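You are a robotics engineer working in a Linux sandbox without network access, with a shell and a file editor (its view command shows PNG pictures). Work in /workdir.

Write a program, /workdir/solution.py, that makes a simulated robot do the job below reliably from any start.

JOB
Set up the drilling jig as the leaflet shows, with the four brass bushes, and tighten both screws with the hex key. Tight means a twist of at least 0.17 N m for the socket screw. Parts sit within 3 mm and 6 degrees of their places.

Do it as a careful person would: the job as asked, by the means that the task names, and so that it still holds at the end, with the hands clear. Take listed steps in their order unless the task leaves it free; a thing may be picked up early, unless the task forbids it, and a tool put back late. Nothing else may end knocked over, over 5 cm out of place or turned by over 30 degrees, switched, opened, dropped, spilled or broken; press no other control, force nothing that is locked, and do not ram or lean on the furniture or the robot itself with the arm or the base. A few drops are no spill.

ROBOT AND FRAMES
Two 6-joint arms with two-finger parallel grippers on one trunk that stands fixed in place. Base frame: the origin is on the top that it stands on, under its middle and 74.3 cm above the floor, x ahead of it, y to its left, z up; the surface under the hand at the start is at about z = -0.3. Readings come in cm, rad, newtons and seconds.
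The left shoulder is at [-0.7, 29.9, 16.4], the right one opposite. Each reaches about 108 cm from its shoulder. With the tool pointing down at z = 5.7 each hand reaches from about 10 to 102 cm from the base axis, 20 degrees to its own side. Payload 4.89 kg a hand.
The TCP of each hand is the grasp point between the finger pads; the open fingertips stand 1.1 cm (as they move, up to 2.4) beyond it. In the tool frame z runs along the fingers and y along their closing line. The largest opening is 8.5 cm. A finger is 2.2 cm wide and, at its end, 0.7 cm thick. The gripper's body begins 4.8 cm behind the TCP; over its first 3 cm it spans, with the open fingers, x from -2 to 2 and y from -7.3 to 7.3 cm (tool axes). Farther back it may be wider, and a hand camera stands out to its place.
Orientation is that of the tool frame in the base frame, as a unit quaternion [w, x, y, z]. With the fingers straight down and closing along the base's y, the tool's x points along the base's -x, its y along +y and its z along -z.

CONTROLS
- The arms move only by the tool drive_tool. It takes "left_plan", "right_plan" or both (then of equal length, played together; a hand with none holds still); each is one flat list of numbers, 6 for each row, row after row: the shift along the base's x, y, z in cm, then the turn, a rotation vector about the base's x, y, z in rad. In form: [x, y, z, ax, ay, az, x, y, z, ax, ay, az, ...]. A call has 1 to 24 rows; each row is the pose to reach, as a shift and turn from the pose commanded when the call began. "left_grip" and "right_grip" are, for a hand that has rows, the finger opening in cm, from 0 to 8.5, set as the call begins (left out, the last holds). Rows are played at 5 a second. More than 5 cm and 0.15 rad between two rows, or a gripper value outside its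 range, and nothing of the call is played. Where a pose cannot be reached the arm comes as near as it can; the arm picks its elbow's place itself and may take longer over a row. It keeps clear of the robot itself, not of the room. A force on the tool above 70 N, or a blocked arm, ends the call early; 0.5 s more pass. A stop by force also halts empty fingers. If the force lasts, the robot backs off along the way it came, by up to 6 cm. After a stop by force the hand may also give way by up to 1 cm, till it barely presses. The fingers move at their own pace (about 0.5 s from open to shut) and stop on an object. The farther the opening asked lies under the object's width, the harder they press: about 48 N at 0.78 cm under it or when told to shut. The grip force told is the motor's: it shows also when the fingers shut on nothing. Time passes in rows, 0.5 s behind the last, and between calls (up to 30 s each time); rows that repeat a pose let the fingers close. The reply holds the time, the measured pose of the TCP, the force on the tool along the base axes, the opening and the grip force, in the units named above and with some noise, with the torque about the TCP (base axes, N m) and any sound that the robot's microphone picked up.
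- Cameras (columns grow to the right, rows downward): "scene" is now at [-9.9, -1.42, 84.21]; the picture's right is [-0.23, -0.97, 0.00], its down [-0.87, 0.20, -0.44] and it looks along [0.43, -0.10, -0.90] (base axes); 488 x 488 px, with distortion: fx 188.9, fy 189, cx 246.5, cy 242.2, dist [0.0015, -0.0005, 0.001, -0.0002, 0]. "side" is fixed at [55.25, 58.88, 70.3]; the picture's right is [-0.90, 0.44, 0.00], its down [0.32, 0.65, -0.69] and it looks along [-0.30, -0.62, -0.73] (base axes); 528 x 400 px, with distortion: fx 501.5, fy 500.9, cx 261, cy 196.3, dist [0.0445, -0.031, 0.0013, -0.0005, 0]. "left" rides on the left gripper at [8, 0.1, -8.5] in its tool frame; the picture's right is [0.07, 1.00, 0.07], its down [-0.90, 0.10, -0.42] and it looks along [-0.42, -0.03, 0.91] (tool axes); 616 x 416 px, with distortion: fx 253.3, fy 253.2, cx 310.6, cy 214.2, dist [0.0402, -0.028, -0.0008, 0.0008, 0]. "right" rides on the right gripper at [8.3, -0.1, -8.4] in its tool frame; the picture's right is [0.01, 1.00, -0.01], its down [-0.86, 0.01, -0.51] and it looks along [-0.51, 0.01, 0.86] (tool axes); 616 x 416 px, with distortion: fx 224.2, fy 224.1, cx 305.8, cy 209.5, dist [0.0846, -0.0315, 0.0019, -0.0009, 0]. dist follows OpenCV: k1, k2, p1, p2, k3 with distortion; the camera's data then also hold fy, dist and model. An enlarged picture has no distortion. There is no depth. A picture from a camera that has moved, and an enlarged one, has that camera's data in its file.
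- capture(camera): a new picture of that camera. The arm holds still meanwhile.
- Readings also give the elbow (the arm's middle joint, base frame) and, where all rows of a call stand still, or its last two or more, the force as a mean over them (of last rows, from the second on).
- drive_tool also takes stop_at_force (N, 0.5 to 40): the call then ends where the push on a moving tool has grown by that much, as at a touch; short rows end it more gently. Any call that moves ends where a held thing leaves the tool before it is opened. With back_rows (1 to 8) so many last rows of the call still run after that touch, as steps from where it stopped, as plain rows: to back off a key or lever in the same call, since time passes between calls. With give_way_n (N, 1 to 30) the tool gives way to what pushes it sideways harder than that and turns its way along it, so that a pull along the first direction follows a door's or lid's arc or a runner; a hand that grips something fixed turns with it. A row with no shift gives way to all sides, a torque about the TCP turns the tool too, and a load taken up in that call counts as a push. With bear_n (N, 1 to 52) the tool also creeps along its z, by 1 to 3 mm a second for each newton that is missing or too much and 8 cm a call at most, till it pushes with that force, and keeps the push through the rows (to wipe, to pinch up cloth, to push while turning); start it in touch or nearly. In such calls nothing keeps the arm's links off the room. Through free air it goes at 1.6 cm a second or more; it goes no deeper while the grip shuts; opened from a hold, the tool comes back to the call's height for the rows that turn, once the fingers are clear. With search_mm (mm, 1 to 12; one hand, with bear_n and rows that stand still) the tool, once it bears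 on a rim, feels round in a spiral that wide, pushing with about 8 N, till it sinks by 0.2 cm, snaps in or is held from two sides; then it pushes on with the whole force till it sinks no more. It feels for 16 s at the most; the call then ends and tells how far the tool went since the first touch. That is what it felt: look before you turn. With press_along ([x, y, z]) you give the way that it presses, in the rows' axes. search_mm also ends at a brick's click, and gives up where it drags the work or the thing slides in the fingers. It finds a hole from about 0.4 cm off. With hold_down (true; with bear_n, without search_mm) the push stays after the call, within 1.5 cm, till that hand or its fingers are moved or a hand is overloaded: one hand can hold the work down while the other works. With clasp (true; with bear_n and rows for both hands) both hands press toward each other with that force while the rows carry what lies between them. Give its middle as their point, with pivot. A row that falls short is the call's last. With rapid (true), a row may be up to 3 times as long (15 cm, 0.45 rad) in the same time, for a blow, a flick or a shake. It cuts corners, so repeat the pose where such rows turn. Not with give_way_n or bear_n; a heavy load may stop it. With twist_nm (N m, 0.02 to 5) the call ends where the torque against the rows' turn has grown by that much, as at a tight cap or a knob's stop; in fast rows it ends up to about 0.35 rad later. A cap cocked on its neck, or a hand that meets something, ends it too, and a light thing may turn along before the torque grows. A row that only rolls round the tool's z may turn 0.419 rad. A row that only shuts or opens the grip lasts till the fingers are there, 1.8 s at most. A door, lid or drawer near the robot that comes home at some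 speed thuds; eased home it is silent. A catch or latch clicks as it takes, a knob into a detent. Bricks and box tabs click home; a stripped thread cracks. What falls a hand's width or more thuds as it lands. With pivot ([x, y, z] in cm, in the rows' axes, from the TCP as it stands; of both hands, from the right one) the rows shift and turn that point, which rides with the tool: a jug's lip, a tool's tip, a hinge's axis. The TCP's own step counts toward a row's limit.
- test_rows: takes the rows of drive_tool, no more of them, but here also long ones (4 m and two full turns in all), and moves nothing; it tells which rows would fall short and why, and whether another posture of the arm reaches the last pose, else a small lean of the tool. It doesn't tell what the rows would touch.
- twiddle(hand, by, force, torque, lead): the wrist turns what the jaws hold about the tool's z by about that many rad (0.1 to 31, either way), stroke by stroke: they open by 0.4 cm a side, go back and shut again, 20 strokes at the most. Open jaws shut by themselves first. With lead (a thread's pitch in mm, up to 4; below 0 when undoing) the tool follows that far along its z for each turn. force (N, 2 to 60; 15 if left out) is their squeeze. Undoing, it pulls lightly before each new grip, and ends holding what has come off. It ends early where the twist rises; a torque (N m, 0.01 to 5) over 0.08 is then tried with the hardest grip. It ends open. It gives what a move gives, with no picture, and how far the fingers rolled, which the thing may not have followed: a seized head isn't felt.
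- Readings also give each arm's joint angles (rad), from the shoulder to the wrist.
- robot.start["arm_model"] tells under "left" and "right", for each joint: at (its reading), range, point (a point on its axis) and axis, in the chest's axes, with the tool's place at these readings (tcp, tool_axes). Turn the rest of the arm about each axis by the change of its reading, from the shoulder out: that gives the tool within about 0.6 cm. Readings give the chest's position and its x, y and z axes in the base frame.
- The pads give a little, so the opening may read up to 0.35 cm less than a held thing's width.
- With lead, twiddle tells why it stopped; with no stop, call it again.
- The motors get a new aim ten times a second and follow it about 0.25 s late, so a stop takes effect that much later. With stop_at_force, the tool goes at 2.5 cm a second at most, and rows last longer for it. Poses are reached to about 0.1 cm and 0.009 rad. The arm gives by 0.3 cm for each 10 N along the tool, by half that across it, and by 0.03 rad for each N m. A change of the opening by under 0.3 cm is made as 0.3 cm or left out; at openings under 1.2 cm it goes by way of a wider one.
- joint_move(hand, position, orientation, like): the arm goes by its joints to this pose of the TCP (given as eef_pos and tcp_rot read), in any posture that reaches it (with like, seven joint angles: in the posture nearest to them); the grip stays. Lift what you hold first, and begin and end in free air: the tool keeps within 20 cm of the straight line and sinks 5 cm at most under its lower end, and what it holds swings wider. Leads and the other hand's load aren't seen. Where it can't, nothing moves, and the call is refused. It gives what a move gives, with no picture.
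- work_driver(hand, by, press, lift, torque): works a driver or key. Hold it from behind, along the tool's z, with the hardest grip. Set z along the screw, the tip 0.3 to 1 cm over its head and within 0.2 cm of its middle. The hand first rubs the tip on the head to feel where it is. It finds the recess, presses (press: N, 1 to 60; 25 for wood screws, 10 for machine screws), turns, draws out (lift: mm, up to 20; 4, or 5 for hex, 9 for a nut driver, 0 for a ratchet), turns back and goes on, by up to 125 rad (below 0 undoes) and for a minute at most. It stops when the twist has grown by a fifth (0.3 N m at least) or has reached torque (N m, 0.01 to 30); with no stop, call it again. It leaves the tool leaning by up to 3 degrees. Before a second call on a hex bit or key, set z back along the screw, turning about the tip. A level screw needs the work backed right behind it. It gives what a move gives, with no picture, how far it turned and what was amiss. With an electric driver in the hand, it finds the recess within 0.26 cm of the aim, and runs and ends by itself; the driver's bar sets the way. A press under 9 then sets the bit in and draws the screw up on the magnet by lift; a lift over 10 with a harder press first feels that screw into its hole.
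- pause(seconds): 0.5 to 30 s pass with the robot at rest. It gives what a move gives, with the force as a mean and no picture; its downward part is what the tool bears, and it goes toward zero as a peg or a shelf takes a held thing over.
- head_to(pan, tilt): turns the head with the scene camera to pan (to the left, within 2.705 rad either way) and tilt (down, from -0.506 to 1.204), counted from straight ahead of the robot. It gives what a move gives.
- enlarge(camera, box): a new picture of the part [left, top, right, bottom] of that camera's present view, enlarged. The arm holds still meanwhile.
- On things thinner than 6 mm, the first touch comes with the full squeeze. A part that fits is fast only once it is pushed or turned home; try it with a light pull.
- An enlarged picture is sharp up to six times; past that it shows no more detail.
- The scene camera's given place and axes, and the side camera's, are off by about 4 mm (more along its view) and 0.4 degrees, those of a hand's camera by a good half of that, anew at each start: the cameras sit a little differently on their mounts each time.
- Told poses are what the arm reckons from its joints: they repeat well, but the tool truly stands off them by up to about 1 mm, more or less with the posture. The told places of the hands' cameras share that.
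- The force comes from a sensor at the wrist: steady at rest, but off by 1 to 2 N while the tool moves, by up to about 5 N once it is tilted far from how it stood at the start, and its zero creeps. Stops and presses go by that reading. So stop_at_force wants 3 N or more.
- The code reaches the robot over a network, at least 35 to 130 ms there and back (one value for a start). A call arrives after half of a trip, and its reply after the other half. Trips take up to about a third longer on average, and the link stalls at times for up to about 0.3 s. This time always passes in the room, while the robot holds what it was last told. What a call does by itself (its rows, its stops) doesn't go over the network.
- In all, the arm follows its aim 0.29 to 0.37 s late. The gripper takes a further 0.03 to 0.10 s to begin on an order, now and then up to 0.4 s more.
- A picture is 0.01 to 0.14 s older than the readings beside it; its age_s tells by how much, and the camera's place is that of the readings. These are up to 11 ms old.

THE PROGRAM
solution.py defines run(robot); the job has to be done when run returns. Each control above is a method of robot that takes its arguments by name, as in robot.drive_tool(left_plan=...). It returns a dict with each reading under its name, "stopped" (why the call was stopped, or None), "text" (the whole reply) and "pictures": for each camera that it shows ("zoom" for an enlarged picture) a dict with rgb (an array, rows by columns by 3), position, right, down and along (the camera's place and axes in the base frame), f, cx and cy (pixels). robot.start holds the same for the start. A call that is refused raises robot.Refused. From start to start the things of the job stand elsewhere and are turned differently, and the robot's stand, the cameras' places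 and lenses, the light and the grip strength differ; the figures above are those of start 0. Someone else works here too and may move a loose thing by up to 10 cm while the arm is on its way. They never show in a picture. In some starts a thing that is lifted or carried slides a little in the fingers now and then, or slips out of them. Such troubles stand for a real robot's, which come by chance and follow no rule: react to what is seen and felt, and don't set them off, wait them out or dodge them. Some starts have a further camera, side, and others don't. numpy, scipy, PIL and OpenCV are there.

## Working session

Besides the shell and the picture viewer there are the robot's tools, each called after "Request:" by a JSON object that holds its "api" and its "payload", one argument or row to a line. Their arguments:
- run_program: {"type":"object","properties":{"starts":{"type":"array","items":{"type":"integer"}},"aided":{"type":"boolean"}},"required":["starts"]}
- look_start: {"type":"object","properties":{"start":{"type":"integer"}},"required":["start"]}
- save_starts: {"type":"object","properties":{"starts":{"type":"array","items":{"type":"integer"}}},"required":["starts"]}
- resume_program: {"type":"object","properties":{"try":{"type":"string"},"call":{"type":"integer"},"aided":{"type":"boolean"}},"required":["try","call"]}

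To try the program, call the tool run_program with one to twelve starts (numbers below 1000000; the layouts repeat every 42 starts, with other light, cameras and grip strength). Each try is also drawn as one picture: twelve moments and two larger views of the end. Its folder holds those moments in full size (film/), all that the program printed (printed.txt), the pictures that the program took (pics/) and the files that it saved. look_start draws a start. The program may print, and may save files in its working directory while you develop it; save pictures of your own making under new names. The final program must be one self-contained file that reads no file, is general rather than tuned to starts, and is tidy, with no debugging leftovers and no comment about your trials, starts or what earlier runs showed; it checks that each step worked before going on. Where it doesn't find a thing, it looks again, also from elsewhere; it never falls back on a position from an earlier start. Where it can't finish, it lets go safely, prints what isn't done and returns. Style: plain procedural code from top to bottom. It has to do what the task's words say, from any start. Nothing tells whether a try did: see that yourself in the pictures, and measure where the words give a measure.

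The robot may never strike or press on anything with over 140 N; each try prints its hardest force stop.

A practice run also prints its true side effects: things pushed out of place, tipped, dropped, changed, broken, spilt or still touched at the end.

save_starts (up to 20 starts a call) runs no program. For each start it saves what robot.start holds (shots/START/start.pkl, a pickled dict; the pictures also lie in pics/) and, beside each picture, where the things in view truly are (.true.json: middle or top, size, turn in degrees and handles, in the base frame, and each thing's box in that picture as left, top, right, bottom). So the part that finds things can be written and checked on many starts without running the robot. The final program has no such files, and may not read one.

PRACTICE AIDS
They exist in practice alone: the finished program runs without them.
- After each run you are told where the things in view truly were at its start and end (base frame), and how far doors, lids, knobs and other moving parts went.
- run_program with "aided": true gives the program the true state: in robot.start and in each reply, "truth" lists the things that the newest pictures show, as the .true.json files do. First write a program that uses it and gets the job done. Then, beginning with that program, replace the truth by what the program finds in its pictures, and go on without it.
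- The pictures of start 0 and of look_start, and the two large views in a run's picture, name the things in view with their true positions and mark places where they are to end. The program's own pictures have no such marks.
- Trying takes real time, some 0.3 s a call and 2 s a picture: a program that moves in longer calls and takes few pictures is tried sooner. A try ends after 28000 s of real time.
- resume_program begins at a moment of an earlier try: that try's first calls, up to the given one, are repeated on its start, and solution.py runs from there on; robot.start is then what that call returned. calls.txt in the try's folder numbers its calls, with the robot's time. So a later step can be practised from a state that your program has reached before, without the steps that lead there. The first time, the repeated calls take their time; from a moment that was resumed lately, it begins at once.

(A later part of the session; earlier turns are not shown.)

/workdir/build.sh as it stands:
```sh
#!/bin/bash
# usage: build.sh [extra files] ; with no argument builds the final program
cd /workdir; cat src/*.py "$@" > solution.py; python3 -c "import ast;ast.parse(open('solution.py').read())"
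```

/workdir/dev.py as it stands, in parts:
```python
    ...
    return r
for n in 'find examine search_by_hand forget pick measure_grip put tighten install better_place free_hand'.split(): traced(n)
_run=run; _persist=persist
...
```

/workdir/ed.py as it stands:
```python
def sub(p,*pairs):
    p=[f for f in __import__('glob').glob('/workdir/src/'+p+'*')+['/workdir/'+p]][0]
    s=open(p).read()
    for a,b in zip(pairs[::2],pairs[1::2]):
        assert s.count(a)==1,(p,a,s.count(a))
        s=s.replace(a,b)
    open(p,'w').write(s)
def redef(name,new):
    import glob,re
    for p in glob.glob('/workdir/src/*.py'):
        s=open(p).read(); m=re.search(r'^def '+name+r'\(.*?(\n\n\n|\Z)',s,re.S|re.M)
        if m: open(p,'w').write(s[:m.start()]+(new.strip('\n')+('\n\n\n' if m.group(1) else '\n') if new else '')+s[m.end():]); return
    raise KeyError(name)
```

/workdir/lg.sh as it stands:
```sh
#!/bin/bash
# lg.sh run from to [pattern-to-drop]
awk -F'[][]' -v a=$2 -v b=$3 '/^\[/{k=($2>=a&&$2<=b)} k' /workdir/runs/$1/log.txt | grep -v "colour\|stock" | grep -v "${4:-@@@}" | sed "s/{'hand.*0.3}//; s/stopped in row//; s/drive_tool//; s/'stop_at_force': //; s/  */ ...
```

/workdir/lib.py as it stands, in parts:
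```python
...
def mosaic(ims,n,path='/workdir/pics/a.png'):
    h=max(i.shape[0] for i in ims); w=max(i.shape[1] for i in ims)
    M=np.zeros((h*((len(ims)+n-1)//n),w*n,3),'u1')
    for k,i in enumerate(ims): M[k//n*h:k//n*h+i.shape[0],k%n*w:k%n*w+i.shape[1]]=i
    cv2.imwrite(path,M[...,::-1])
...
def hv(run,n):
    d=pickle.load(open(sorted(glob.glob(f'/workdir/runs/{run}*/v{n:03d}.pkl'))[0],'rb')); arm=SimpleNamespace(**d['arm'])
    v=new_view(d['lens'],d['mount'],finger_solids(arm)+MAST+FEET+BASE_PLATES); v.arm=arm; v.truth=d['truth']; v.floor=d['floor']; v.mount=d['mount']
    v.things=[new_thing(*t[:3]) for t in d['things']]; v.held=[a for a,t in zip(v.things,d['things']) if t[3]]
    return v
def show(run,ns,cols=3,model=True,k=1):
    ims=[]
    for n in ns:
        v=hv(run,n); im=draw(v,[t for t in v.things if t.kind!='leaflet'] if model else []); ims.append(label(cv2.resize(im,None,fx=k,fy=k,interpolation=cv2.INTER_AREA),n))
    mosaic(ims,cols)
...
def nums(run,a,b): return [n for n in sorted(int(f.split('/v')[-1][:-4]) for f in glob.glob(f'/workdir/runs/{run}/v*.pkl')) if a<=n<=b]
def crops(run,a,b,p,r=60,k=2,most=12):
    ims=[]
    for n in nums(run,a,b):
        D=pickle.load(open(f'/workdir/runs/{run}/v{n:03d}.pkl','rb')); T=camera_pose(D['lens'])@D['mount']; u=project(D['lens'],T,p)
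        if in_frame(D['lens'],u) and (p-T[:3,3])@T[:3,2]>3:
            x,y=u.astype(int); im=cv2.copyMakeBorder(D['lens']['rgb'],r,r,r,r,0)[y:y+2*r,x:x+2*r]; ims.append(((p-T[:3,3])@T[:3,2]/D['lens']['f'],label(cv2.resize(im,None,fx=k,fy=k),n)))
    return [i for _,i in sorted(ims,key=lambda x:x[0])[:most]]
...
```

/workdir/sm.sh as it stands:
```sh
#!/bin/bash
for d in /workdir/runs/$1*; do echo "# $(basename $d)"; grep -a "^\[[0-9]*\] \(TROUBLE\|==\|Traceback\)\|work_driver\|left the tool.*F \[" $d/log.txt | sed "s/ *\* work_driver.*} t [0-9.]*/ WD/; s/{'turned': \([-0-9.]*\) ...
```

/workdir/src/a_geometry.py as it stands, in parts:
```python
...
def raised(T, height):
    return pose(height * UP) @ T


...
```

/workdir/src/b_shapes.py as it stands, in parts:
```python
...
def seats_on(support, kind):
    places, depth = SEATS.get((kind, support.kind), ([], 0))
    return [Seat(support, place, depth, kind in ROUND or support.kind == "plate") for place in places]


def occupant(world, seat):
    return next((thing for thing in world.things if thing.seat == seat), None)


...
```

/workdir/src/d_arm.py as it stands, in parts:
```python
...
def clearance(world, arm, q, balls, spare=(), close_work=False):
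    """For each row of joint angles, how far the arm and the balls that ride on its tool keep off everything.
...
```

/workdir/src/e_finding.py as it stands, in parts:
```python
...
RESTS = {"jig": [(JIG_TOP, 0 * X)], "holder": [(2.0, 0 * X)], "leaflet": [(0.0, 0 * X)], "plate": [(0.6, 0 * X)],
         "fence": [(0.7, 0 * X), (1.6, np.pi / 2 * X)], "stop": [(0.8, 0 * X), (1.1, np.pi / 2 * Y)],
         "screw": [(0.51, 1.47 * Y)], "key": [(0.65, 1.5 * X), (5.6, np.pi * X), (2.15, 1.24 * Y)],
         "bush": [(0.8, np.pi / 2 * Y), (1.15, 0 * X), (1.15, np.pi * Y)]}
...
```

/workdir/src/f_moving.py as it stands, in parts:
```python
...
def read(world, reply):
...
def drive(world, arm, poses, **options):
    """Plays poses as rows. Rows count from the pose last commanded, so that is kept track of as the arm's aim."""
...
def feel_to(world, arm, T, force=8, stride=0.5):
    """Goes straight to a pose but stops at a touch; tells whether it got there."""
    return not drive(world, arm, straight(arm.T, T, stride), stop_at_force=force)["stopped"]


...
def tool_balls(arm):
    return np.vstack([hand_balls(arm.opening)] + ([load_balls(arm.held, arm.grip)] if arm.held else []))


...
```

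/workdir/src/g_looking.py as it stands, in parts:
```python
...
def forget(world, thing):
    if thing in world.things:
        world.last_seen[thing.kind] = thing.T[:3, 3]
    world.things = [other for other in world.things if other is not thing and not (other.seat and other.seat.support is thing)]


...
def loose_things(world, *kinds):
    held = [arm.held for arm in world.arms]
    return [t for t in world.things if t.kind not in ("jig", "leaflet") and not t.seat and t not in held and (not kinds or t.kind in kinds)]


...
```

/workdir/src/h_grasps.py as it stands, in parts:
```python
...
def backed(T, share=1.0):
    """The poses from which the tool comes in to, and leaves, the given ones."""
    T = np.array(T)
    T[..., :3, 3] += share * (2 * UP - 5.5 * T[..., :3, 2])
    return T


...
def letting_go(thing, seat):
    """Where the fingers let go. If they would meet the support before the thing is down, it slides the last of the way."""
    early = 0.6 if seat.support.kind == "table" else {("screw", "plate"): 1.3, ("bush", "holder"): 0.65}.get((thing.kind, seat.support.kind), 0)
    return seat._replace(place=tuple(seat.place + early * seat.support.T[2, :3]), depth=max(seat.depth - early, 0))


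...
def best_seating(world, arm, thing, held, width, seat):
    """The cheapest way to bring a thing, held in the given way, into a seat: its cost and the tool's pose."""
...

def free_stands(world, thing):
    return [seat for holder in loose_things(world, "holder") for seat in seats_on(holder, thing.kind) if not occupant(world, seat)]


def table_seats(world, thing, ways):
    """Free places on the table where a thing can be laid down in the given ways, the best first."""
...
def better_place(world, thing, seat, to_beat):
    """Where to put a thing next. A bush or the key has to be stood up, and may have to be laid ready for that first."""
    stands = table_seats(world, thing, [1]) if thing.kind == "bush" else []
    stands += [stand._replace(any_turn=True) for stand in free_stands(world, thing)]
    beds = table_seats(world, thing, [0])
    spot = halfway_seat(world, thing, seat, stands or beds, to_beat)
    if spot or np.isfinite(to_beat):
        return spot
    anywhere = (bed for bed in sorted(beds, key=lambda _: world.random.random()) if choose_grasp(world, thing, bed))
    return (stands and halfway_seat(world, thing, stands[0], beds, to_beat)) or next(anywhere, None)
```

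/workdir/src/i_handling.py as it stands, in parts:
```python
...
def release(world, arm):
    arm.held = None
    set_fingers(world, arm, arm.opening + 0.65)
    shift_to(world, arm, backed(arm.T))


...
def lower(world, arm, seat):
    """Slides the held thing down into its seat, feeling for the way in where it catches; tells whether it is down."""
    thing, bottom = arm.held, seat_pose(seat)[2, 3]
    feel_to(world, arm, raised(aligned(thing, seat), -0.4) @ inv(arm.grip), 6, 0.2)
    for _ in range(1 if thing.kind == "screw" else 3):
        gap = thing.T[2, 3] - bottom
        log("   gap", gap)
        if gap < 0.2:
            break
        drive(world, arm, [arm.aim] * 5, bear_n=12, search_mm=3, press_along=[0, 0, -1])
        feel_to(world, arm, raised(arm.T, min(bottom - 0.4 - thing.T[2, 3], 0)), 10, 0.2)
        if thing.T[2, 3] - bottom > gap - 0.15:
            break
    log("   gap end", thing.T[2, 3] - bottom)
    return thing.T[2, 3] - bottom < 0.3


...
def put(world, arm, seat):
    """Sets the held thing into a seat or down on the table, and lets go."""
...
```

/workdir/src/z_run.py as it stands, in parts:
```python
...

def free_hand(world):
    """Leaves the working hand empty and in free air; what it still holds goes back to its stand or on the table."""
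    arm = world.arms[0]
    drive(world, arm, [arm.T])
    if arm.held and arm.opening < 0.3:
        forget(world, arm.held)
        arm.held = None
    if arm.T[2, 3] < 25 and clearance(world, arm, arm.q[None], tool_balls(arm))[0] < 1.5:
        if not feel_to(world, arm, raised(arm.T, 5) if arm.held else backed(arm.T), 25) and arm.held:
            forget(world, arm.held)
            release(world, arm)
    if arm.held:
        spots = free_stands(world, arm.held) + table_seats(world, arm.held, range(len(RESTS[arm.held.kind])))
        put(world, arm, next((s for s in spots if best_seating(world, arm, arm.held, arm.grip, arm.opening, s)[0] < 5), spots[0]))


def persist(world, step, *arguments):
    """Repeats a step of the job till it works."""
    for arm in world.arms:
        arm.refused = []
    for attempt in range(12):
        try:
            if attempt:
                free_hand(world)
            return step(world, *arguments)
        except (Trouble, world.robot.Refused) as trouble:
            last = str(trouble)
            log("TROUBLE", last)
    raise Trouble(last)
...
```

```bash
cd /workdir && python3 - <<'E'
exec(open('ed.py').read())
redef('free_hand','''
def free_hand(world):
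    """Leaves the working hand empty and in free air.

    What it still holds goes back to its stand or on the table; failing that, it is set down on whatever is below.
    """
    arm = world.arms[0]
    for attempt in range(6):
        drive(world, arm, [arm.T])
        if arm.held and arm.opening < 0.3:
            forget(world, arm.held)
            arm.held = None
        if arm.T[2, 3] < 25 and clearance(world, arm, arm.q[None], tool_balls(arm))[0] < 1.5:
            if not feel_to(world, arm, raised(arm.T, 5) if arm.held else backed(arm.T), 25) and arm.held:
                break
        if not arm.held:
            return
        spots = free_stands(world, arm.held) * (attempt != 2) + table_seats(world, arm.held, range(len(RESTS[arm.held.kind])))
        spot = next((s for s in spots if best_seating(world, arm, arm.held, arm.grip, arm.opening, letting_go(arm.held, s))[0] < 5 + attempt), None)
        if spot:
            with contextlib.suppress(Trouble):
                put(world, arm, spot)
    for _ in range(4):
        if not feel_to(world, arm, raised(arm.T, -10), 5):
            break
    forget(world, arm.held)
    release(world, arm)
''')
redef('free_stands','''
def free_stands(world, thing):
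    seats = [seat for holder in loose_things(world, "holder") for seat in seats_on(holder, thing.kind) if not occupant(world, seat)]
    return [seat._replace(any_turn=True) for seat in seats]
''')
sub('h_','''    stands += [stand._replace(any_turn=True) for stand in free_stands(world, thing)]''','''    stands += free_stands(world, thing)''')
sub('i_','bear_n=12, search_mm=3,','bear_n=12, search_mm=5 if thing.kind == "key" else 3,')
E
python3 -c "
exec(open('lib.py').read())
mosaic(crops('045_start9',560,1600,np.array([27.9,-1.6,.5]),60,2,10),5)
"
```

```text
(no output)
```

View /workdir/pics/a.png

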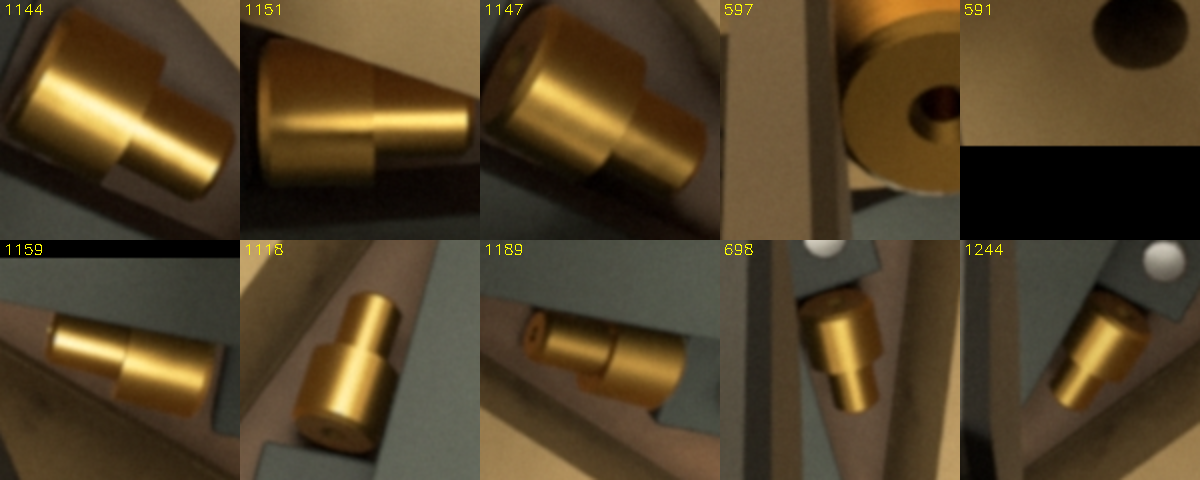

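```bash
cd /workdir && ./build.sh dev.py && rm -rf runs/03[0-9]*/pics runs/04[0-4]*/pics; df -h . | tail -1
```

```text
/dev/vda        252G   17G   65G  21% /
```

Request:
{"api": "run_program", "payload": {
  "starts": [4,0,9,30,31,32,33,34,35,36,37,38],
  "aided": true
}}

```text
start 4: the program ran to its end; ended at 1284 s after 740 calls; force stops 1, the hardest at 70 N; side effects: none; picture: runs/047_start4/film.png
truly, at the start (base frame, cm): jig fence middle [22.1, 45.3, 0.6], turned -97.0 degrees; side stop middle [30.5, 44.0, 0.6], turned 140.0 degrees; bush plate middle [36.1, 21.7, 0.5], turned 152.0 degrees; brass bush middle [20.8, -21.0, 3.7], turned 18.0 degrees; brass bush middle [20.6, -24.7, 3.7], turned -100.0 degrees; brass bush middle [20.4, -28.5, 3.7], turned -178.0 degrees; brass bush middle [20.1, -32.3, 3.7], turned 180.0 degrees; socket screw middle [12.5, -20.0, 0.4], turned -179.0 degrees; socket screw middle [28.7, -14.8, 0.4], turned -67.0 degrees; leaflet middle [48.9, -7.6, 12.3], turned -101.0 degrees; hex key middle [31.5, -24.5, 5.5], turned -93.0 degrees; black bush middle [25.5, -21.3, 3.7], turned -93.0 degrees; black bush middle [25.3, -25.0, 3.7], turned -93.0 degrees; bush holder middle [25.6, -26.9, 1.8], turned -93.0 degrees
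truly, at the end (base frame, cm): jig fence middle [29.7, -1.1, 2.2], turned 87.0 degrees; side stop middle [23.1, 6.8, 2.3], turned 86.0 degrees; bush plate middle [28.6, -1.0, 3.5], turned -93.0 degrees; brass bush middle [27.1, 1.9, 4.1], turned -133.0 degrees; brass bush middle [26.8, -3.7, 4.1], turned 147.0 degrees; brass bush middle [27.2, 4.4, 4.1], turned -12.0 degrees; brass bush middle [26.7, -6.2, 4.1], turned -104.0 degrees; socket screw middle [29.6, -3.1, 2.8], turned -68.0 degrees; socket screw middle [29.8, 1.0, 2.8], turned 3.0 degrees
The jig is set up and both screws are tight.

start 0: the program ran to its end; ended at 984 s after 602 calls; force stops 0; side effects: none; picture: runs/047_start0/film.png
truly, at the start (base frame, cm): jig fence middle [24.1, 11.6, 0.4], turned -176.0 degrees; side stop middle [18.5, -8.2, 0.5], turned -136.0 degrees; bush plate middle [44.1, 23.1, 0.3], turned -39.0 degrees; brass bush middle [21.9, -27.9, 3.8], turned -165.0 degrees; brass bush middle [21.8, -31.8, 3.8], turned -159.0 degrees; brass bush middle [21.8, -35.8, 3.8], turned -128.0 degrees; brass bush middle [21.7, -39.8, 3.8], turned 151.0 degrees; socket screw middle [24.4, -51.4, 0.2], turned -113.0 degrees; socket screw middle [10.4, -21.5, 0.2], turned -173.0 degrees; leaflet middle [54.2, -19.0, 12.4], turned -81.0 degrees; hex key middle [33.2, -31.0, 5.7], turned -91.0 degrees; black bush middle [26.8, -31.9, 3.8], turned -91.0 degrees; bush holder middle [27.2, -33.9, 1.7], turned -91.0 degrees; black bush middle [26.8, -27.9, 3.8], turned -91.0 degrees
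truly, at the end (base frame, cm): jig fence middle [33.6, -10.0, 2.2], turned 87.0 degrees; side stop middle [26.6, -1.7, 2.3], turned -93.0 degrees; bush plate middle [32.4, -9.9, 3.5], turned -93.0 degrees; brass bush middle [30.9, -6.9, 4.1], turned 57.0 degrees; brass bush middle [30.5, -12.8, 4.1], turned 17.0 degrees; brass bush middle [31.0, -4.2, 4.1], turned -26.0 degrees; brass bush middle [30.4, -15.4, 4.1], turned -106.0 degrees; socket screw middle [33.7, -7.8, 2.8], turned -75.0 degrees; socket screw middle [33.4, -12.2, 2.8], turned -148.0 degrees
The jig is set up and both screws are tight.

start 9: the program ran to its end; ended at 1091 s after 616 calls; force stops 0; side effects: none; picture: runs/047_start9/film.png
truly, at the start (base frame, cm): jig fence middle [47.7, 45.4, 0.1], turned 75.0 degrees; side stop middle [20.7, 37.8, 0.2], turned -167.0 degrees; bush plate middle [27.9, 40.5, 0.0], turned -79.0 degrees; brass bush middle [26.1, -4.6, 3.4], turned 120.0 degrees; brass bush middle [24.8, -8.4, 3.4], turned 58.0 degrees; brass bush middle [23.5, -12.2, 3.4], turned -47.0 degrees; brass bush middle [22.1, -16.1, 3.4], turned -89.0 degrees; socket screw middle [13.0, -10.9, -0.1], turned 115.0 degrees; socket screw middle [25.3, -32.6, -0.1], turned 166.0 degrees; hex key middle [36.1, -11.2, 5.4], turned -109.0 degrees; leaflet middle [50.6, 8.2, 13.1], turned -85.0 degrees; black bush middle [30.9, -6.2, 3.4], turned -109.0 degrees; black bush middle [29.6, -10.0, 3.4], turned -109.0 degrees; bush holder middle [29.4, -12.1, 1.4], turned -109.0 degrees
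truly, at the end (base frame, cm): jig fence middle [33.6, 11.0, 1.9], turned 94.0 degrees; side stop middle [25.5, 18.4, 2.0], turned -86.0 degrees; bush plate middle [32.4, 10.9, 3.2], turned -85.0 degrees; brass bush middle [30.5, 13.7, 3.8], turned -113.0 degrees; brass bush middle [31.0, 7.7, 3.8], turned 110.0 degrees; brass bush middle [30.2, 16.4, 3.8], turned 17.0 degrees; brass bush middle [31.2, 5.0, 3.8], turned 24.0 degrees; socket screw middle [33.8, 8.7, 2.5], turned 81.0 degrees; socket screw middle [33.5, 13.1, 2.5], turned -141.0 degrees
The jig is set up and both screws are tight.

start 30: the program ran to its end; ended at 1111 s after 621 calls; force stops 0; side effects: none; picture: runs/047_start30/film.png
truly, at the start (base frame, cm): jig fence middle [29.7, 28.4, -0.2], turned 70.0 degrees; side stop middle [3.9, 16.0, -0.1], turned -142.0 degrees; bush plate middle [33.2, 45.7, -0.3], turned 28.0 degrees; brass bush middle [23.4, -12.0, 2.9], turned 25.0 degrees; brass bush middle [21.5, -15.2, 2.9], turned -43.0 degrees; brass bush middle [19.6, -18.5, 2.9], turned 4.0 degrees; brass bush middle [17.7, -21.7, 2.9], turned -177.0 degrees; socket screw middle [8.6, -10.8, -0.4], turned -180.0 degrees; socket screw middle [27.3, -7.3, -0.4], turned -30.0 degrees; leaflet middle [49.2, 8.3, 12.3], turned -98.0 degrees; hex key middle [31.3, -19.8, 4.8], turned -120.0 degrees; leaflet middle [50.8, 77.1, 12.3], turned -89.0 degrees; black bush middle [27.4, -14.3, 2.9], turned -120.0 degrees; cabinet leg middle [25.6, 68.9, 4.8], turned -89.0 degrees; black bush middle [25.5, -17.6, 2.9], turned -120.0 degrees; bush holder middle [25.0, -19.4, 1.0], turned -120.0 degrees
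truly, at the end (base frame, cm): jig fence middle [26.2, 7.5, 1.5], turned 91.0 degrees; side stop middle [19.0, 14.8, 1.6], turned -89.0 degrees; bush plate middle [25.0, 7.5, 2.7], turned -89.0 degrees; brass bush middle [23.4, 10.3, 3.3], turned -140.0 degrees; brass bush middle [23.5, 4.7, 3.3], turned -12.0 degrees; brass bush middle [23.4, 12.8, 3.3], turned 35.0 degrees; brass bush middle [23.6, 2.2, 3.3], turned -41.0 degrees; socket screw middle [26.3, 5.4, 2.0], turned -34.0 degrees; socket screw middle [26.2, 9.6, 2.0], turned -9.0 degrees
The jig is set up and both screws are tight.

start 31: the program ran to its end; ended at 1338 s after 762 calls; force stops 0; side effects: none; picture: runs/047_start31/film.png
truly, at the start (base frame, cm): jig fence middle [48.7, 31.8, 0.7], turned -43.0 degrees; side stop middle [44.5, 19.2, 0.8], turned 172.0 degrees; bush plate middle [21.8, 30.2, 0.6], turned 82.0 degrees; brass bush middle [16.0, -13.7, 3.9], turned -96.0 degrees; brass bush middle [17.6, -17.2, 3.9], turned 43.0 degrees; brass bush middle [19.3, -20.7, 3.9], turned 61.0 degrees; brass bush middle [21.0, -24.2, 3.9], turned -62.0 degrees; socket screw middle [25.5, -28.5, 0.5], turned -159.0 degrees; socket screw middle [24.7, -34.5, 0.5], turned -110.0 degrees; leaflet middle [58.1, 0.5, 12.3], turned -95.0 degrees; hex key middle [27.3, -11.5, 5.8], turned -65.0 degrees
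truly, at the end (base frame, cm): jig fence middle [36.3, 4.6, 2.4], turned 85.0 degrees; side stop middle [29.7, 13.1, 2.5], turned -96.0 degrees; bush plate middle [35.1, 4.8, 3.7], turned -95.0 degrees; brass bush middle [33.7, 7.9, 4.3], turned 24.0 degrees; brass bush middle [33.2, 2.1, 4.3], turned 177.0 degrees; brass bush middle [34.0, 10.5, 4.3], turned 151.0 degrees; brass bush middle [32.9, -0.5, 4.3], turned 163.0 degrees; socket screw middle [36.1, 2.5, 3.0], turned 161.0 degrees; socket screw middle [36.5, 6.8, 3.0], turned 158.0 degrees
The jig is set up and both screws are tight.

start 32: the program ran to its end; ended at 1067 s after 643 calls; force stops 0; side effects: none; picture: runs/047_start32/film.png
truly, at the start (base frame, cm): jig fence middle [12.2, -19.7, 0.3], turned -142.0 degrees; side stop middle [38.8, -48.6, 0.4], turned -8.0 degrees; bush plate middle [36.5, -18.5, 0.2], turned -18.0 degrees; brass bush middle [24.0, -80.4, 3.4], turned -65.0 degrees; brass bush middle [24.1, -84.1, 3.4], turned -173.0 degrees; brass bush middle [24.1, -87.8, 3.4], turned 110.0 degrees; brass bush middle [24.2, -91.5, 3.4], turned -141.0 degrees; socket screw middle [22.4, -49.9, 0.1], turned 135.0 degrees; socket screw middle [23.1, -65.8, 0.1], turned 118.0 degrees; hex key middle [34.7, -83.0, 5.2], turned -89.0 degrees; black bush middle [28.7, -84.0, 3.4], turned -89.0 degrees; black bush middle [28.6, -80.3, 3.4], turned -89.0 degrees; bush holder middle [29.2, -85.9, 1.5], turned -89.0 degrees; cabinet leg middle [35.3, 8.2, 5.0], turned -90.0 degrees; cabinet leg middle [26.8, 8.3, 5.0], turned -90.0 degrees; cabinet leg middle [35.4, 16.8, 5.0], turned -90.0 degrees
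truly, at the end (base frame, cm): jig fence middle [34.3, -53.6, 2.0], turned 90.0 degrees; side stop middle [27.4, -46.1, 2.1], turned -90.0 degrees; bush plate middle [33.1, -53.5, 3.2], turned -91.0 degrees; brass bush middle [31.6, -50.8, 3.8], turned 53.0 degrees; brass bush middle [31.5, -56.2, 3.8], turned 51.0 degrees; brass bush middle [31.6, -48.3, 3.8], turned -147.0 degrees; brass bush middle [31.5, -58.7, 3.8], turned 99.0 degrees; socket screw middle [34.2, -55.5, 2.5], turned -83.0 degrees; socket screw middle [34.3, -51.5, 2.5], turned 80.0 degrees
The jig is set up and both screws are tight.

start 33: the program ran to its end; ended at 929 s after 535 calls; force stops 0; side effects: none; picture: runs/047_start33/film.png
truly, at the start (base frame, cm): jig fence middle [32.3, 54.6, 0.5], turned -86.0 degrees; side stop middle [37.9, 23.5, 0.6], turned -173.0 degrees; bush plate middle [17.9, 11.6, 0.4], turned 107.0 degrees; socket screw middle [23.1, 0.0, 0.3], turned 41.0 degrees; leaflet middle [55.9, 17.4, 13.1], turned -82.0 degrees; hex key middle [30.8, -15.1, 5.5], turned -87.0 degrees; black bush middle [24.7, -16.4, 3.7], turned -87.0 degrees; bush holder middle [25.3, -18.3, 1.7], turned -87.0 degrees; black bush middle [24.5, -12.6, 3.7], turned -87.0 degrees
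truly, at the end (base frame, cm): jig fence middle [34.9, 11.5, 2.2], turned 97.0 degrees; side stop middle [27.0, 18.3, 2.3], turned 97.0 degrees; bush plate middle [33.8, 11.4, 3.4], turned -83.0 degrees; brass bush middle [32.6, 8.4, 4.1], turned 160.0 degrees; brass bush middle [32.9, 5.9, 4.1], turned -6.0 degrees; socket screw middle [35.2, 9.5, 2.8], turned 109.0 degrees
The jig is set up and both screws are tight.

start 34: the program ran to its end; ended at 1766 s after 861 calls; force stops 0; side effects: none; picture: runs/047_start34/film.png
truly, at the start (base frame, cm): jig fence middle [48.7, 38.7, 0.3], turned -70.0 degrees; side stop middle [22.6, 31.7, 0.4], turned -62.0 degrees; bush plate middle [12.9, 13.5, 0.2], turned 108.0 degrees; brass bush middle [26.0, -15.2, 3.8], turned -102.0 degrees; brass bush middle [25.1, -19.3, 3.8], turned 173.0 degrees; brass bush middle [24.2, -23.5, 3.8], turned 78.0 degrees; brass bush middle [23.3, -27.6, 3.8], turned 73.0 degrees; socket screw middle [15.8, -16.3, 0.1], turned 125.0 degrees; socket screw middle [18.9, -37.7, 0.1], turned 120.0 degrees; leaflet middle [55.6, 0.4, 13.2], turned -87.0 degrees; hex key middle [37.2, -20.8, 5.9], turned -102.0 degrees; black bush middle [30.3, -20.4, 3.8], turned -102.0 degrees; bush holder middle [30.3, -22.6, 1.7], turned -102.0 degrees; black bush middle [31.2, -16.3, 3.8], turned -102.0 degrees
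truly, at the end (base frame, cm): jig fence middle [33.1, 4.2, 2.2], turned -88.0 degrees; side stop middle [24.8, 12.4, 2.3], turned 91.0 degrees; bush plate middle [31.9, 4.1, 3.6], turned -88.0 degrees; brass bush middle [30.0, 7.2, 4.3], turned 62.0 degrees; brass bush middle [30.2, 0.9, 4.3], turned 83.0 degrees; brass bush middle [29.8, 10.1, 4.3], turned -118.0 degrees; brass bush middle [30.3, -1.9, 4.3], turned 27.0 degrees; socket screw middle [33.2, 1.8, 2.8], turned 47.0 degrees; socket screw middle [33.0, 6.5, 2.8], turned 44.0 degrees
The jig is set up and both screws are tight.

start 35: the program ran to its end; ended at 841 s after 545 calls; force stops 0; side effects: none; picture: runs/047_start35/film.png
truly, at the start (base frame, cm): jig fence middle [38.1, 50.2, 0.0], turned 24.0 degrees; side stop middle [41.2, 34.2, 0.1], turned -78.0 degrees; bush plate middle [31.5, 34.1, -0.1], turned 97.0 degrees; brass bush middle [19.7, -17.2, 3.2], turned 77.0 degrees; brass bush middle [19.6, -21.1, 3.2], turned 21.0 degrees; brass bush middle [19.5, -25.0, 3.2], turned -53.0 degrees; brass bush middle [19.4, -28.8, 3.2], turned -37.0 degrees; socket screw middle [28.0, -9.8, -0.2], turned -137.0 degrees; socket screw middle [38.4, -7.4, -0.2], turned 60.0 degrees; leaflet middle [58.6, 6.7, 12.4], turned -84.0 degrees; hex key middle [30.8, -20.3, 5.1], turned -91.0 degrees; black bush middle [24.5, -17.3, 3.2], turned -91.0 degrees; black bush middle [24.5, -21.2, 3.2], turned -91.0 degrees; bush holder middle [24.9, -23.1, 1.2], turned -91.0 degrees
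truly, at the end (base frame, cm): jig fence middle [35.8, 7.4, 1.7], turned 95.0 degrees; side stop middle [27.9, 14.6, 1.8], turned -85.0 degrees; bush plate middle [34.6, 7.3, 3.0], turned -85.0 degrees; brass bush middle [32.8, 10.1, 3.6], turned 157.0 degrees; brass bush middle [33.2, 4.3, 3.6], turned 11.0 degrees; brass bush middle [32.6, 12.6, 3.6], turned -16.0 degrees; brass bush middle [33.4, 1.7, 3.6], turned -166.0 degrees; socket screw middle [36.0, 5.2, 2.3], turned -29.0 degrees; socket screw middle [35.6, 9.5, 2.3], turned -165.0 degrees
The jig is set up and both screws are tight.

start 36: the program ran to its end; ended at 1033 s after 623 calls; force stops 0; side effects: none; picture: runs/047_start36/film.png
truly, at the start (base frame, cm): jig fence middle [45.9, 30.8, 0.5], turned -154.0 degrees; side stop middle [20.1, 0.7, 0.5], turned -152.0 degrees; bush plate middle [5.9, 15.9, 0.4], turned 95.0 degrees; brass bush middle [29.7, -22.8, 3.7], turned 131.0 degrees; brass bush middle [31.0, -26.5, 3.7], turned 57.0 degrees; brass bush middle [32.2, -30.1, 3.7], turned -145.0 degrees; brass bush middle [33.5, -33.8, 3.7], turned -99.0 degrees; socket screw middle [25.1, -44.2, 0.3], turned -57.0 degrees; socket screw middle [18.1, -16.3, 0.3], turned 5.0 degrees; leaflet middle [59.4, -2.6, 12.5], turned -87.0 degrees; hex key middle [41.2, -21.9, 5.6], turned -71.0 degrees; black bush middle [35.5, -24.9, 3.7], turned -71.0 degrees; bush holder middle [36.6, -26.6, 1.7], turned -71.0 degrees; black bush middle [34.3, -21.2, 3.7], turned -71.0 degrees
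truly, at the end (base frame, cm): jig fence middle [37.0, -4.6, 2.2], turned 91.0 degrees; side stop middle [29.7, 3.0, 2.3], turned 90.0 degrees; bush plate middle [35.9, -4.6, 3.4], turned -89.0 degrees; brass bush middle [34.2, -1.8, 4.1], turned -68.0 degrees; brass bush middle [34.3, -7.5, 4.1], turned 130.0 degrees; brass bush middle [34.1, 0.9, 4.1], turned 106.0 degrees; brass bush middle [34.3, -10.1, 4.1], turned 3.0 degrees; socket screw middle [37.0, -6.7, 2.8], turned 114.0 degrees; socket screw middle [37.0, -2.5, 2.8], turned 13.0 degrees
The jig is set up and both screws are tight.

start 37: the program ran to its end; ended at 1043 s after 622 calls; force stops 0; side effects: none; picture: runs/047_start37/film.png
truly, at the start (base frame, cm): jig fence middle [22.5, -20.0, 0.3], turned -151.0 degrees; side stop middle [36.0, -49.9, 0.4], turned 41.0 degrees; bush plate middle [3.6, -20.4, 0.2], turned -75.0 degrees; brass bush middle [3.4, -82.1, 3.5], turned 85.0 degrees; brass bush middle [3.2, -85.9, 3.5], turned 117.0 degrees; brass bush middle [3.0, -89.7, 3.5], turned -95.0 degrees; brass bush middle [2.8, -93.5, 3.5], turned -31.0 degrees; socket screw middle [0.7, -61.7, 0.1], turned -136.0 degrees; socket screw middle [27.9, -75.8, 0.1], turned -32.0 degrees; hex key middle [14.2, -85.5, 5.4], turned -93.0 degrees; cabinet leg middle [33.8, 2.2, 5.7], turned -95.0 degrees; cabinet leg middle [24.2, 3.0, 5.7], turned -95.0 degrees; cabinet leg middle [34.6, 11.8, 5.7], turned -95.0 degrees; black bush middle [8.2, -82.3, 3.5], turned -93.0 degrees; black bush middle [8.0, -86.1, 3.5], turned -93.0 degrees; cabinet leg middle [25.0, 12.6, 5.7], turned -95.0 degrees
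truly, at the end (base frame, cm): jig fence middle [27.7, -58.7, 2.0], turned 85.0 degrees; side stop middle [21.2, -50.5, 2.1], turned -95.0 degrees; bush plate middle [26.5, -58.6, 3.3], turned -95.0 degrees; brass bush middle [25.2, -55.7, 3.9], turned 83.0 degrees; brass bush middle [24.7, -61.3, 3.9], turned 116.0 degrees; brass bush middle [25.4, -53.1, 3.9], turned -52.0 degrees; brass bush middle [24.4, -63.8, 3.9], turned 133.0 degrees; socket screw middle [27.5, -60.8, 2.6], turned 76.0 degrees; socket screw middle [27.9, -56.6, 2.6], turned 96.0 degrees
The jig is set up and both screws are tight.

start 38: the program ran to its end; ended at 1444 s after 843 calls; force stops 0; side effects: none; picture: runs/047_start38/film.png
truly, at the start (base frame, cm): jig fence middle [36.7, 26.8, 0.6], turned -79.0 degrees; side stop middle [12.4, 12.0, 0.7], turned -15.0 degrees; bush plate middle [24.4, 33.0, 0.5], turned 78.0 degrees; brass bush middle [8.2, -11.1, 3.8], turned -137.0 degrees; brass bush middle [7.6, -14.8, 3.8], turned 150.0 degrees; brass bush middle [7.0, -18.6, 3.8], turned 92.0 degrees; brass bush middle [6.5, -22.4, 3.8], turned -55.0 degrees; socket screw middle [23.7, -42.3, 0.4], turned 154.0 degrees; socket screw middle [39.1, -5.6, 0.4], turned 85.0 degrees; leaflet middle [55.4, 6.6, 13.2], turned -94.0 degrees; hex key middle [18.6, -15.5, 5.7], turned -99.0 degrees
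truly, at the end (base frame, cm): jig fence middle [31.2, 2.3, 2.3], turned 83.0 degrees; side stop middle [25.0, 10.7, 2.4], turned -96.0 degrees; bush plate middle [30.1, 2.4, 3.6], turned -97.0 degrees; brass bush middle [28.8, 5.4, 4.2], turned 43.0 degrees; brass bush middle [28.2, -0.3, 4.2], turned -117.0 degrees; brass bush middle [29.1, 7.9, 4.2], turned -161.0 degrees; brass bush middle [27.8, -2.8, 4.2], turned 37.0 degrees; socket screw middle [31.0, 0.2, 2.9], turned -40.0 degrees; socket screw middle [31.5, 4.4, 2.9], turned -120.0 degrees
The jig is set up and both screws are tight.
```

```bash
cd /workdir; ./sm.sh 047 | cut -c1-600; grep -an "above 70\|force on the tool\|blocked" runs/047_start4/log.txt | grep -v touch | cut -c1-300 | head
```

```text
# 047_start0
45: fence;103: plate;132: screw;195: screw;284: tighten;316: WD 10.14;340: WD TIGHT 2.81;351: tighten;372: WD 8.063;398: WD NOREC 6.109;430: put_key_back;582: check_over;

# 047_start30
47: fence;57: ! the fingers missed the fence;123: plate;152: screw;185: screw;280: tighten;314: WD 4.381;338: WD 11.048;362: WD 1.239;386: WD TIGHT 0.262;395: tighten;418: WD 8.081;442: WD TIGHT 3.578;453: put_key_back;601: check_over;

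# 047_start31
47: fence;107: plate;166: screw;205: screw;240: tighten;274: WD NOREC 0.0;354: WD NOREC 0.0;432: WD NOREC 1.222;482: tighten;502: ! the key lies askew in the fingers;565: WD 8.779;589: WD TIGHT 6.72;600: put_key_back;742: check_over;

# 047_start32
56: fence;96: ! there is no way to grasp the stop;149: plate;178: screw;213: screw;259: ! the fingers met something beside the screw;321: tighten;359: WD 5.096;383: WD 10.193;407: WD TIGHT 2.985;417: tighten;438: WD 9.634;462: WD TIGHT 11.153;472: put_key_back;623: check_over;

# 047_start33
47: fence;107: plate;136: screw;171: screw;208: tighten;242: WD 9.774;264: WD 7.33;286: WD TIGHT 0.279;295: tighten;316: WD 4.73;338: WD 11.205;360: WD TIGHT 0.279;371: put_key_back;515: check_over;

# 047_start34
47: fence;151: plate;184: screw;207: ! the fingers missed the screw;274: screw;307: tighten;339: WD NOREC 0.0;419: WD NOREC 0.0;486: tighten;507: WD NOREC 0.0;587: WD 3.665;609: WD 3.665;631: WD 3.997;653: WD NOREC 0.0;701: put_key_back;841: check_over;

# 047_start35
45: fence;105: plate;168: screw;201: screw;258: tighten;290: WD 10.175;314: WD TIGHT 4.102;325: tighten;346: WD 6.632;370: WD TIGHT 3.962;381: put_key_back;525: check_over;

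# 047_start36
45: fence;105: plate;136: screw;173: screw;217: ! left hand would fall short: row 3 (row 3: the arm wo;278: tighten;312: WD 11.921;334: WD TIGHT 4.276;344: tighten;367: WD NOREC 2.112;445: WD TIGHT 1.239;455: put_key_back;603: check_over;

# 047_start37
54: fence;90: ! there is no way to grasp the stop;145: plate;237: screw;270: screw;315: tighten;347: WD 13.456;371: WD TIGHT 6.964;382: tighten;403: WD 6.458;427: WD 9.599;451: WD TIGHT 3.194;462: put_key_back;602: check_over;

# 047_start38
47: fence;107: plate;136: screw;147: ! the fingers met something beside the screw;163: ! the fingers met something beside the screw;208: SLIP;208: ! the held thing left the tool; the commanded pose is;248: screw;353: tighten;391: WD 1.588;413: WD NOREC 0.0;492: ! the key lies askew in the fingers;555: WD TIGHT 3.77;565: tighten;586: WD NOREC 0.0;662: WD TIGHT 7.697;673: put_key_back;823: check_over;

# 047_start4
43: fence;75: ! right hand would fall short: row 22 (row 22: the arm ;78: ! right hand would fall short: row 22 (row 22: the arm ;90: ! the fingers met something beside the fence;94: ! the fence is not where it was seen;145: SLIP;145: ! the held thing left the tool; the commanded pose is;191: SLIP;191: ! the held thing left the tool; the commanded pose is;228: plate;243: SLIP;243: ! the held thing left the tool; the commanded pose is;286: screw;328: screw;361: tighten;393: WD 6.475;417: WD TIGHT 2.286;427: tighten;448: WD NOREC 0.0;522: WD TIGHT 1.344;528: put_key_back;597: ! the bush did not 

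# 047_start9
49: fence;120: ! the fingers missed the stop;156: plate;185: screw;208: SLIP;208: ! the screw did not come up;272: screw;307: tighten;339: WD 9.617;363: WD TIGHT 7.278;374: tighten;397: WD 1.047;421: WD 6.44;445: WD TIGHT 2.531;456: put_key_back;596: check_over;

292:[597]   * drive_tool {'stop_at_force': 40} t 1077.4 stopped in row 4 (left hand): the force on the tool passed its limit at 70 N (the readings are from after the stop) {'stops so far': '1, the hardest at 70 N'} [20.63, -24.76, 7.06] F [-0.2, 0.6, -0.3] M [-0.09, -0.02, -0.01] 1.55
```

View /workdir/runs/047_start33/film.png

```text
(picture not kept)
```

```bash
cd /workdir && W=260 ./lg.sh 047_start4 586 625 | head -24; sed -n '594,600p' runs/047_start4/calls.txt | cut -c1-300; python3 -c "
exec(open('lib.py').read())
n=nums('047_start33',500,540)[-1]
for t in hv('047_start33',n).truth: print(t['name'],t['centre'])
ns=nums('047_start4',586,620); print(ns)
for n in ns[:5]: print(n,[(t['name'][:7],t['centre']) for t in hv('047_start4',n).truth if t['name'] in('brass bush','bush holder')])
show('047_start4',ns[:4],2)
"
```

```text
[587] confirm <bush [27.17 1.86 4.01] yaw -93.1 tilt 0.0 m0.78 s0.93> [0.02 0.01 0.03 0. 0. 0. ]
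[587] put left seat(plate,[27.15 1.85 3.98]) -> None
[587] install bush seat(plate,[27.15 1.85 3.98]) -> <bush [27.17 1.86 4.01] yaw -93.1 tilt 0.0 m0.90 s0.71>
[587] == install bush
[587] grasp <bush [ 20.59 -24.76 3.65] yaw -93.5 tilt 0.0 m0.87 s0.72> plan(left 0.41 0.87 zin[ 0. 0. -1.])
[592] inspect <bush [ 20.61 -24.73 3.64] yaw -93.6 tilt 0.0 m0.94 s0.81> 0.39
[597] * {40} t 1077.4 4 (left hand): the force on the tool passed its limit at 70 N (the readings are from after the stop) {'stops so far': '1, the hardest at 70 N'} [20.63, -24.76, 7.06] F [-0.2, 0.6, -0.3] M [-0.09, -0.02, -0.01] 1.55
[597] pick <bush [ 20.62 -24.73 4.35] yaw -93.6 tilt 0.0 m0.87 s0.72> seat(plate,[26.85 -3.71 3.98]) TROUBLE the bush did not come up
[597] install bush seat(plate,[26.85 -3.71 3.98]) TROUBLE the bush did not come up
[597] TROUBLE the bush did not come up
[606] measure_grip left TROUBLE the bush lies badly in the fingers
[606] put left seat(holder,[ 20.84 -20.99 3.65]) TROUBLE the bush lies badly in the fingers
[608] measure_grip left TROUBLE the bush lies badly in the fingers
[608] put left seat(holder,[ 20.84 -20.99 3.65]) TROUBLE the bush lies badly in the fingers
[614] * {5} t 1114.1 20 (left hand): touch {'stops so far': '1, the hardest at 70 N'} [16.23, -15.95, 2.85] F [-0.5, 1.7, -0.9] M [-0.09, 0.08, 0.16] 1.52
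[620] find bush [ 13.93 -15.94 1.41] [3 3] [<bush [ 13.93 -15.94 1.41] yaw 179.8 tilt 58.5 m0.87 s0.72>] -> [<bush [ 19.36 -19.15 4.31] yaw -99.5 tilt 103.1 m0.82 s0.46>]
[620] examine <bush [ 19.36 -19.15 4.31] yaw -99.5 tilt 103.1 m0.87 s0.72> -> <bush [ 19.36 -19.15 4.31] yaw -99.5 tilt 103.1 m0.87 s0.72>
[620] put left seat(table,[ 14. -15.93 0.59]) -> <bush [ 19.36 -19.15 4.31] yaw -99.5 tilt 103.1 m0.87 s0.72>
[621] free_hand -> None
[624] find bush [ 19.36 -19.15 4.31] [3 3] [<bush [ 19.36 -19.15 4.31] yaw -92.9 tilt 103.1 m0.87 s0.72>] -> [<bush [ 21.77 -19.09 0.63] yaw -83.7 tilt 73.1 m0.62 s0.50>]
[624] forget <bush [ 19.36 -19.15 4.31] yaw -92.9 tilt 103.1 m0.87 s0.72> -> None
[624] examine <bush [ 19.36 -19.15 4.31] yaw -92.9 tilt 103.1 m0.87 s0.72> TROUBLE the bush is not where it was seen
[624] install bush seat(plate,[26.85 -3.71 3.98]) TROUBLE the bush is not where it was seen
[624] TROUBLE the bush is not where it was seen
594 1071.5 s drive_tool
595 1074.6 s drive_tool
596 1076.2 s drive_tool
597 1077.4 s drive_tool
598 1079.0 s drive_tool
599 1082.0 s drive_tool
600 1082.2 s test_rows
jig fence [34.9, 11.5, 2.2]
side stop [27.0, 18.3, 2.3]
bush plate [33.8, 11.4, 3.4]
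brass bush [32.6, 8.4, 4.1]
brass bush [32.9, 5.9, 4.1]
socket screw [35.2, 9.5, 2.8]
hex key [30.8, -15.1, 5.5]
black bush [24.5, -12.6, 3.7]
leaflet [55.9, 17.4, 13.1]
black bush [24.7, -16.4, 3.7]
bush holder [25.3, -18.3, 1.7]
[587, 591, 592, 606, 608, 620]
587 [('brass b', [27.1, 1.9, 4.1]), ('brass b', [20.6, -24.7, 3.7]), ('brass b', [20.4, -28.5, 3.7]), ('brass b', [20.1, -32.3, 3.7]), ('bush ho', [25.6, -26.9, 1.8])]
591 [('brass b', [27.1, 1.9, 4.1]), ('brass b', [20.6, -24.7, 3.7]), ('brass b', [20.4, -28.5, 3.7]), ('brass b', [20.1, -32.3, 3.7]), ('bush ho', [25.6, -26.9, 1.8])]
592 [('brass b', [27.1, 1.9, 4.1]), ('brass b', [20.6, -24.7, 3.7]), ('brass b', [20.4, -28.5, 3.7]), ('brass b', [20.1, -32.3, 3.7]), ('bush ho', [25.6, -26.9, 1.8])]
606 [('brass b', [27.1, 1.9, 4.1]), ('brass b', [20.5, -24.8, 3.7]), ('brass b', [20.4, -28.5, 3.7]), ('brass b', [20.1, -32.3, 3.7]), ('bush ho', [25.6, -26.9, 1.8])]
608 [('brass b', [27.1, 1.9, 4.1]), ('brass b', [20.5, -24.8, 3.7]), ('brass b', [20.4, -28.5, 3.7]), ('brass b', [20.1, -32.3, 3.7]), ('bush ho', [25.6, -26.9, 1.8])]
```

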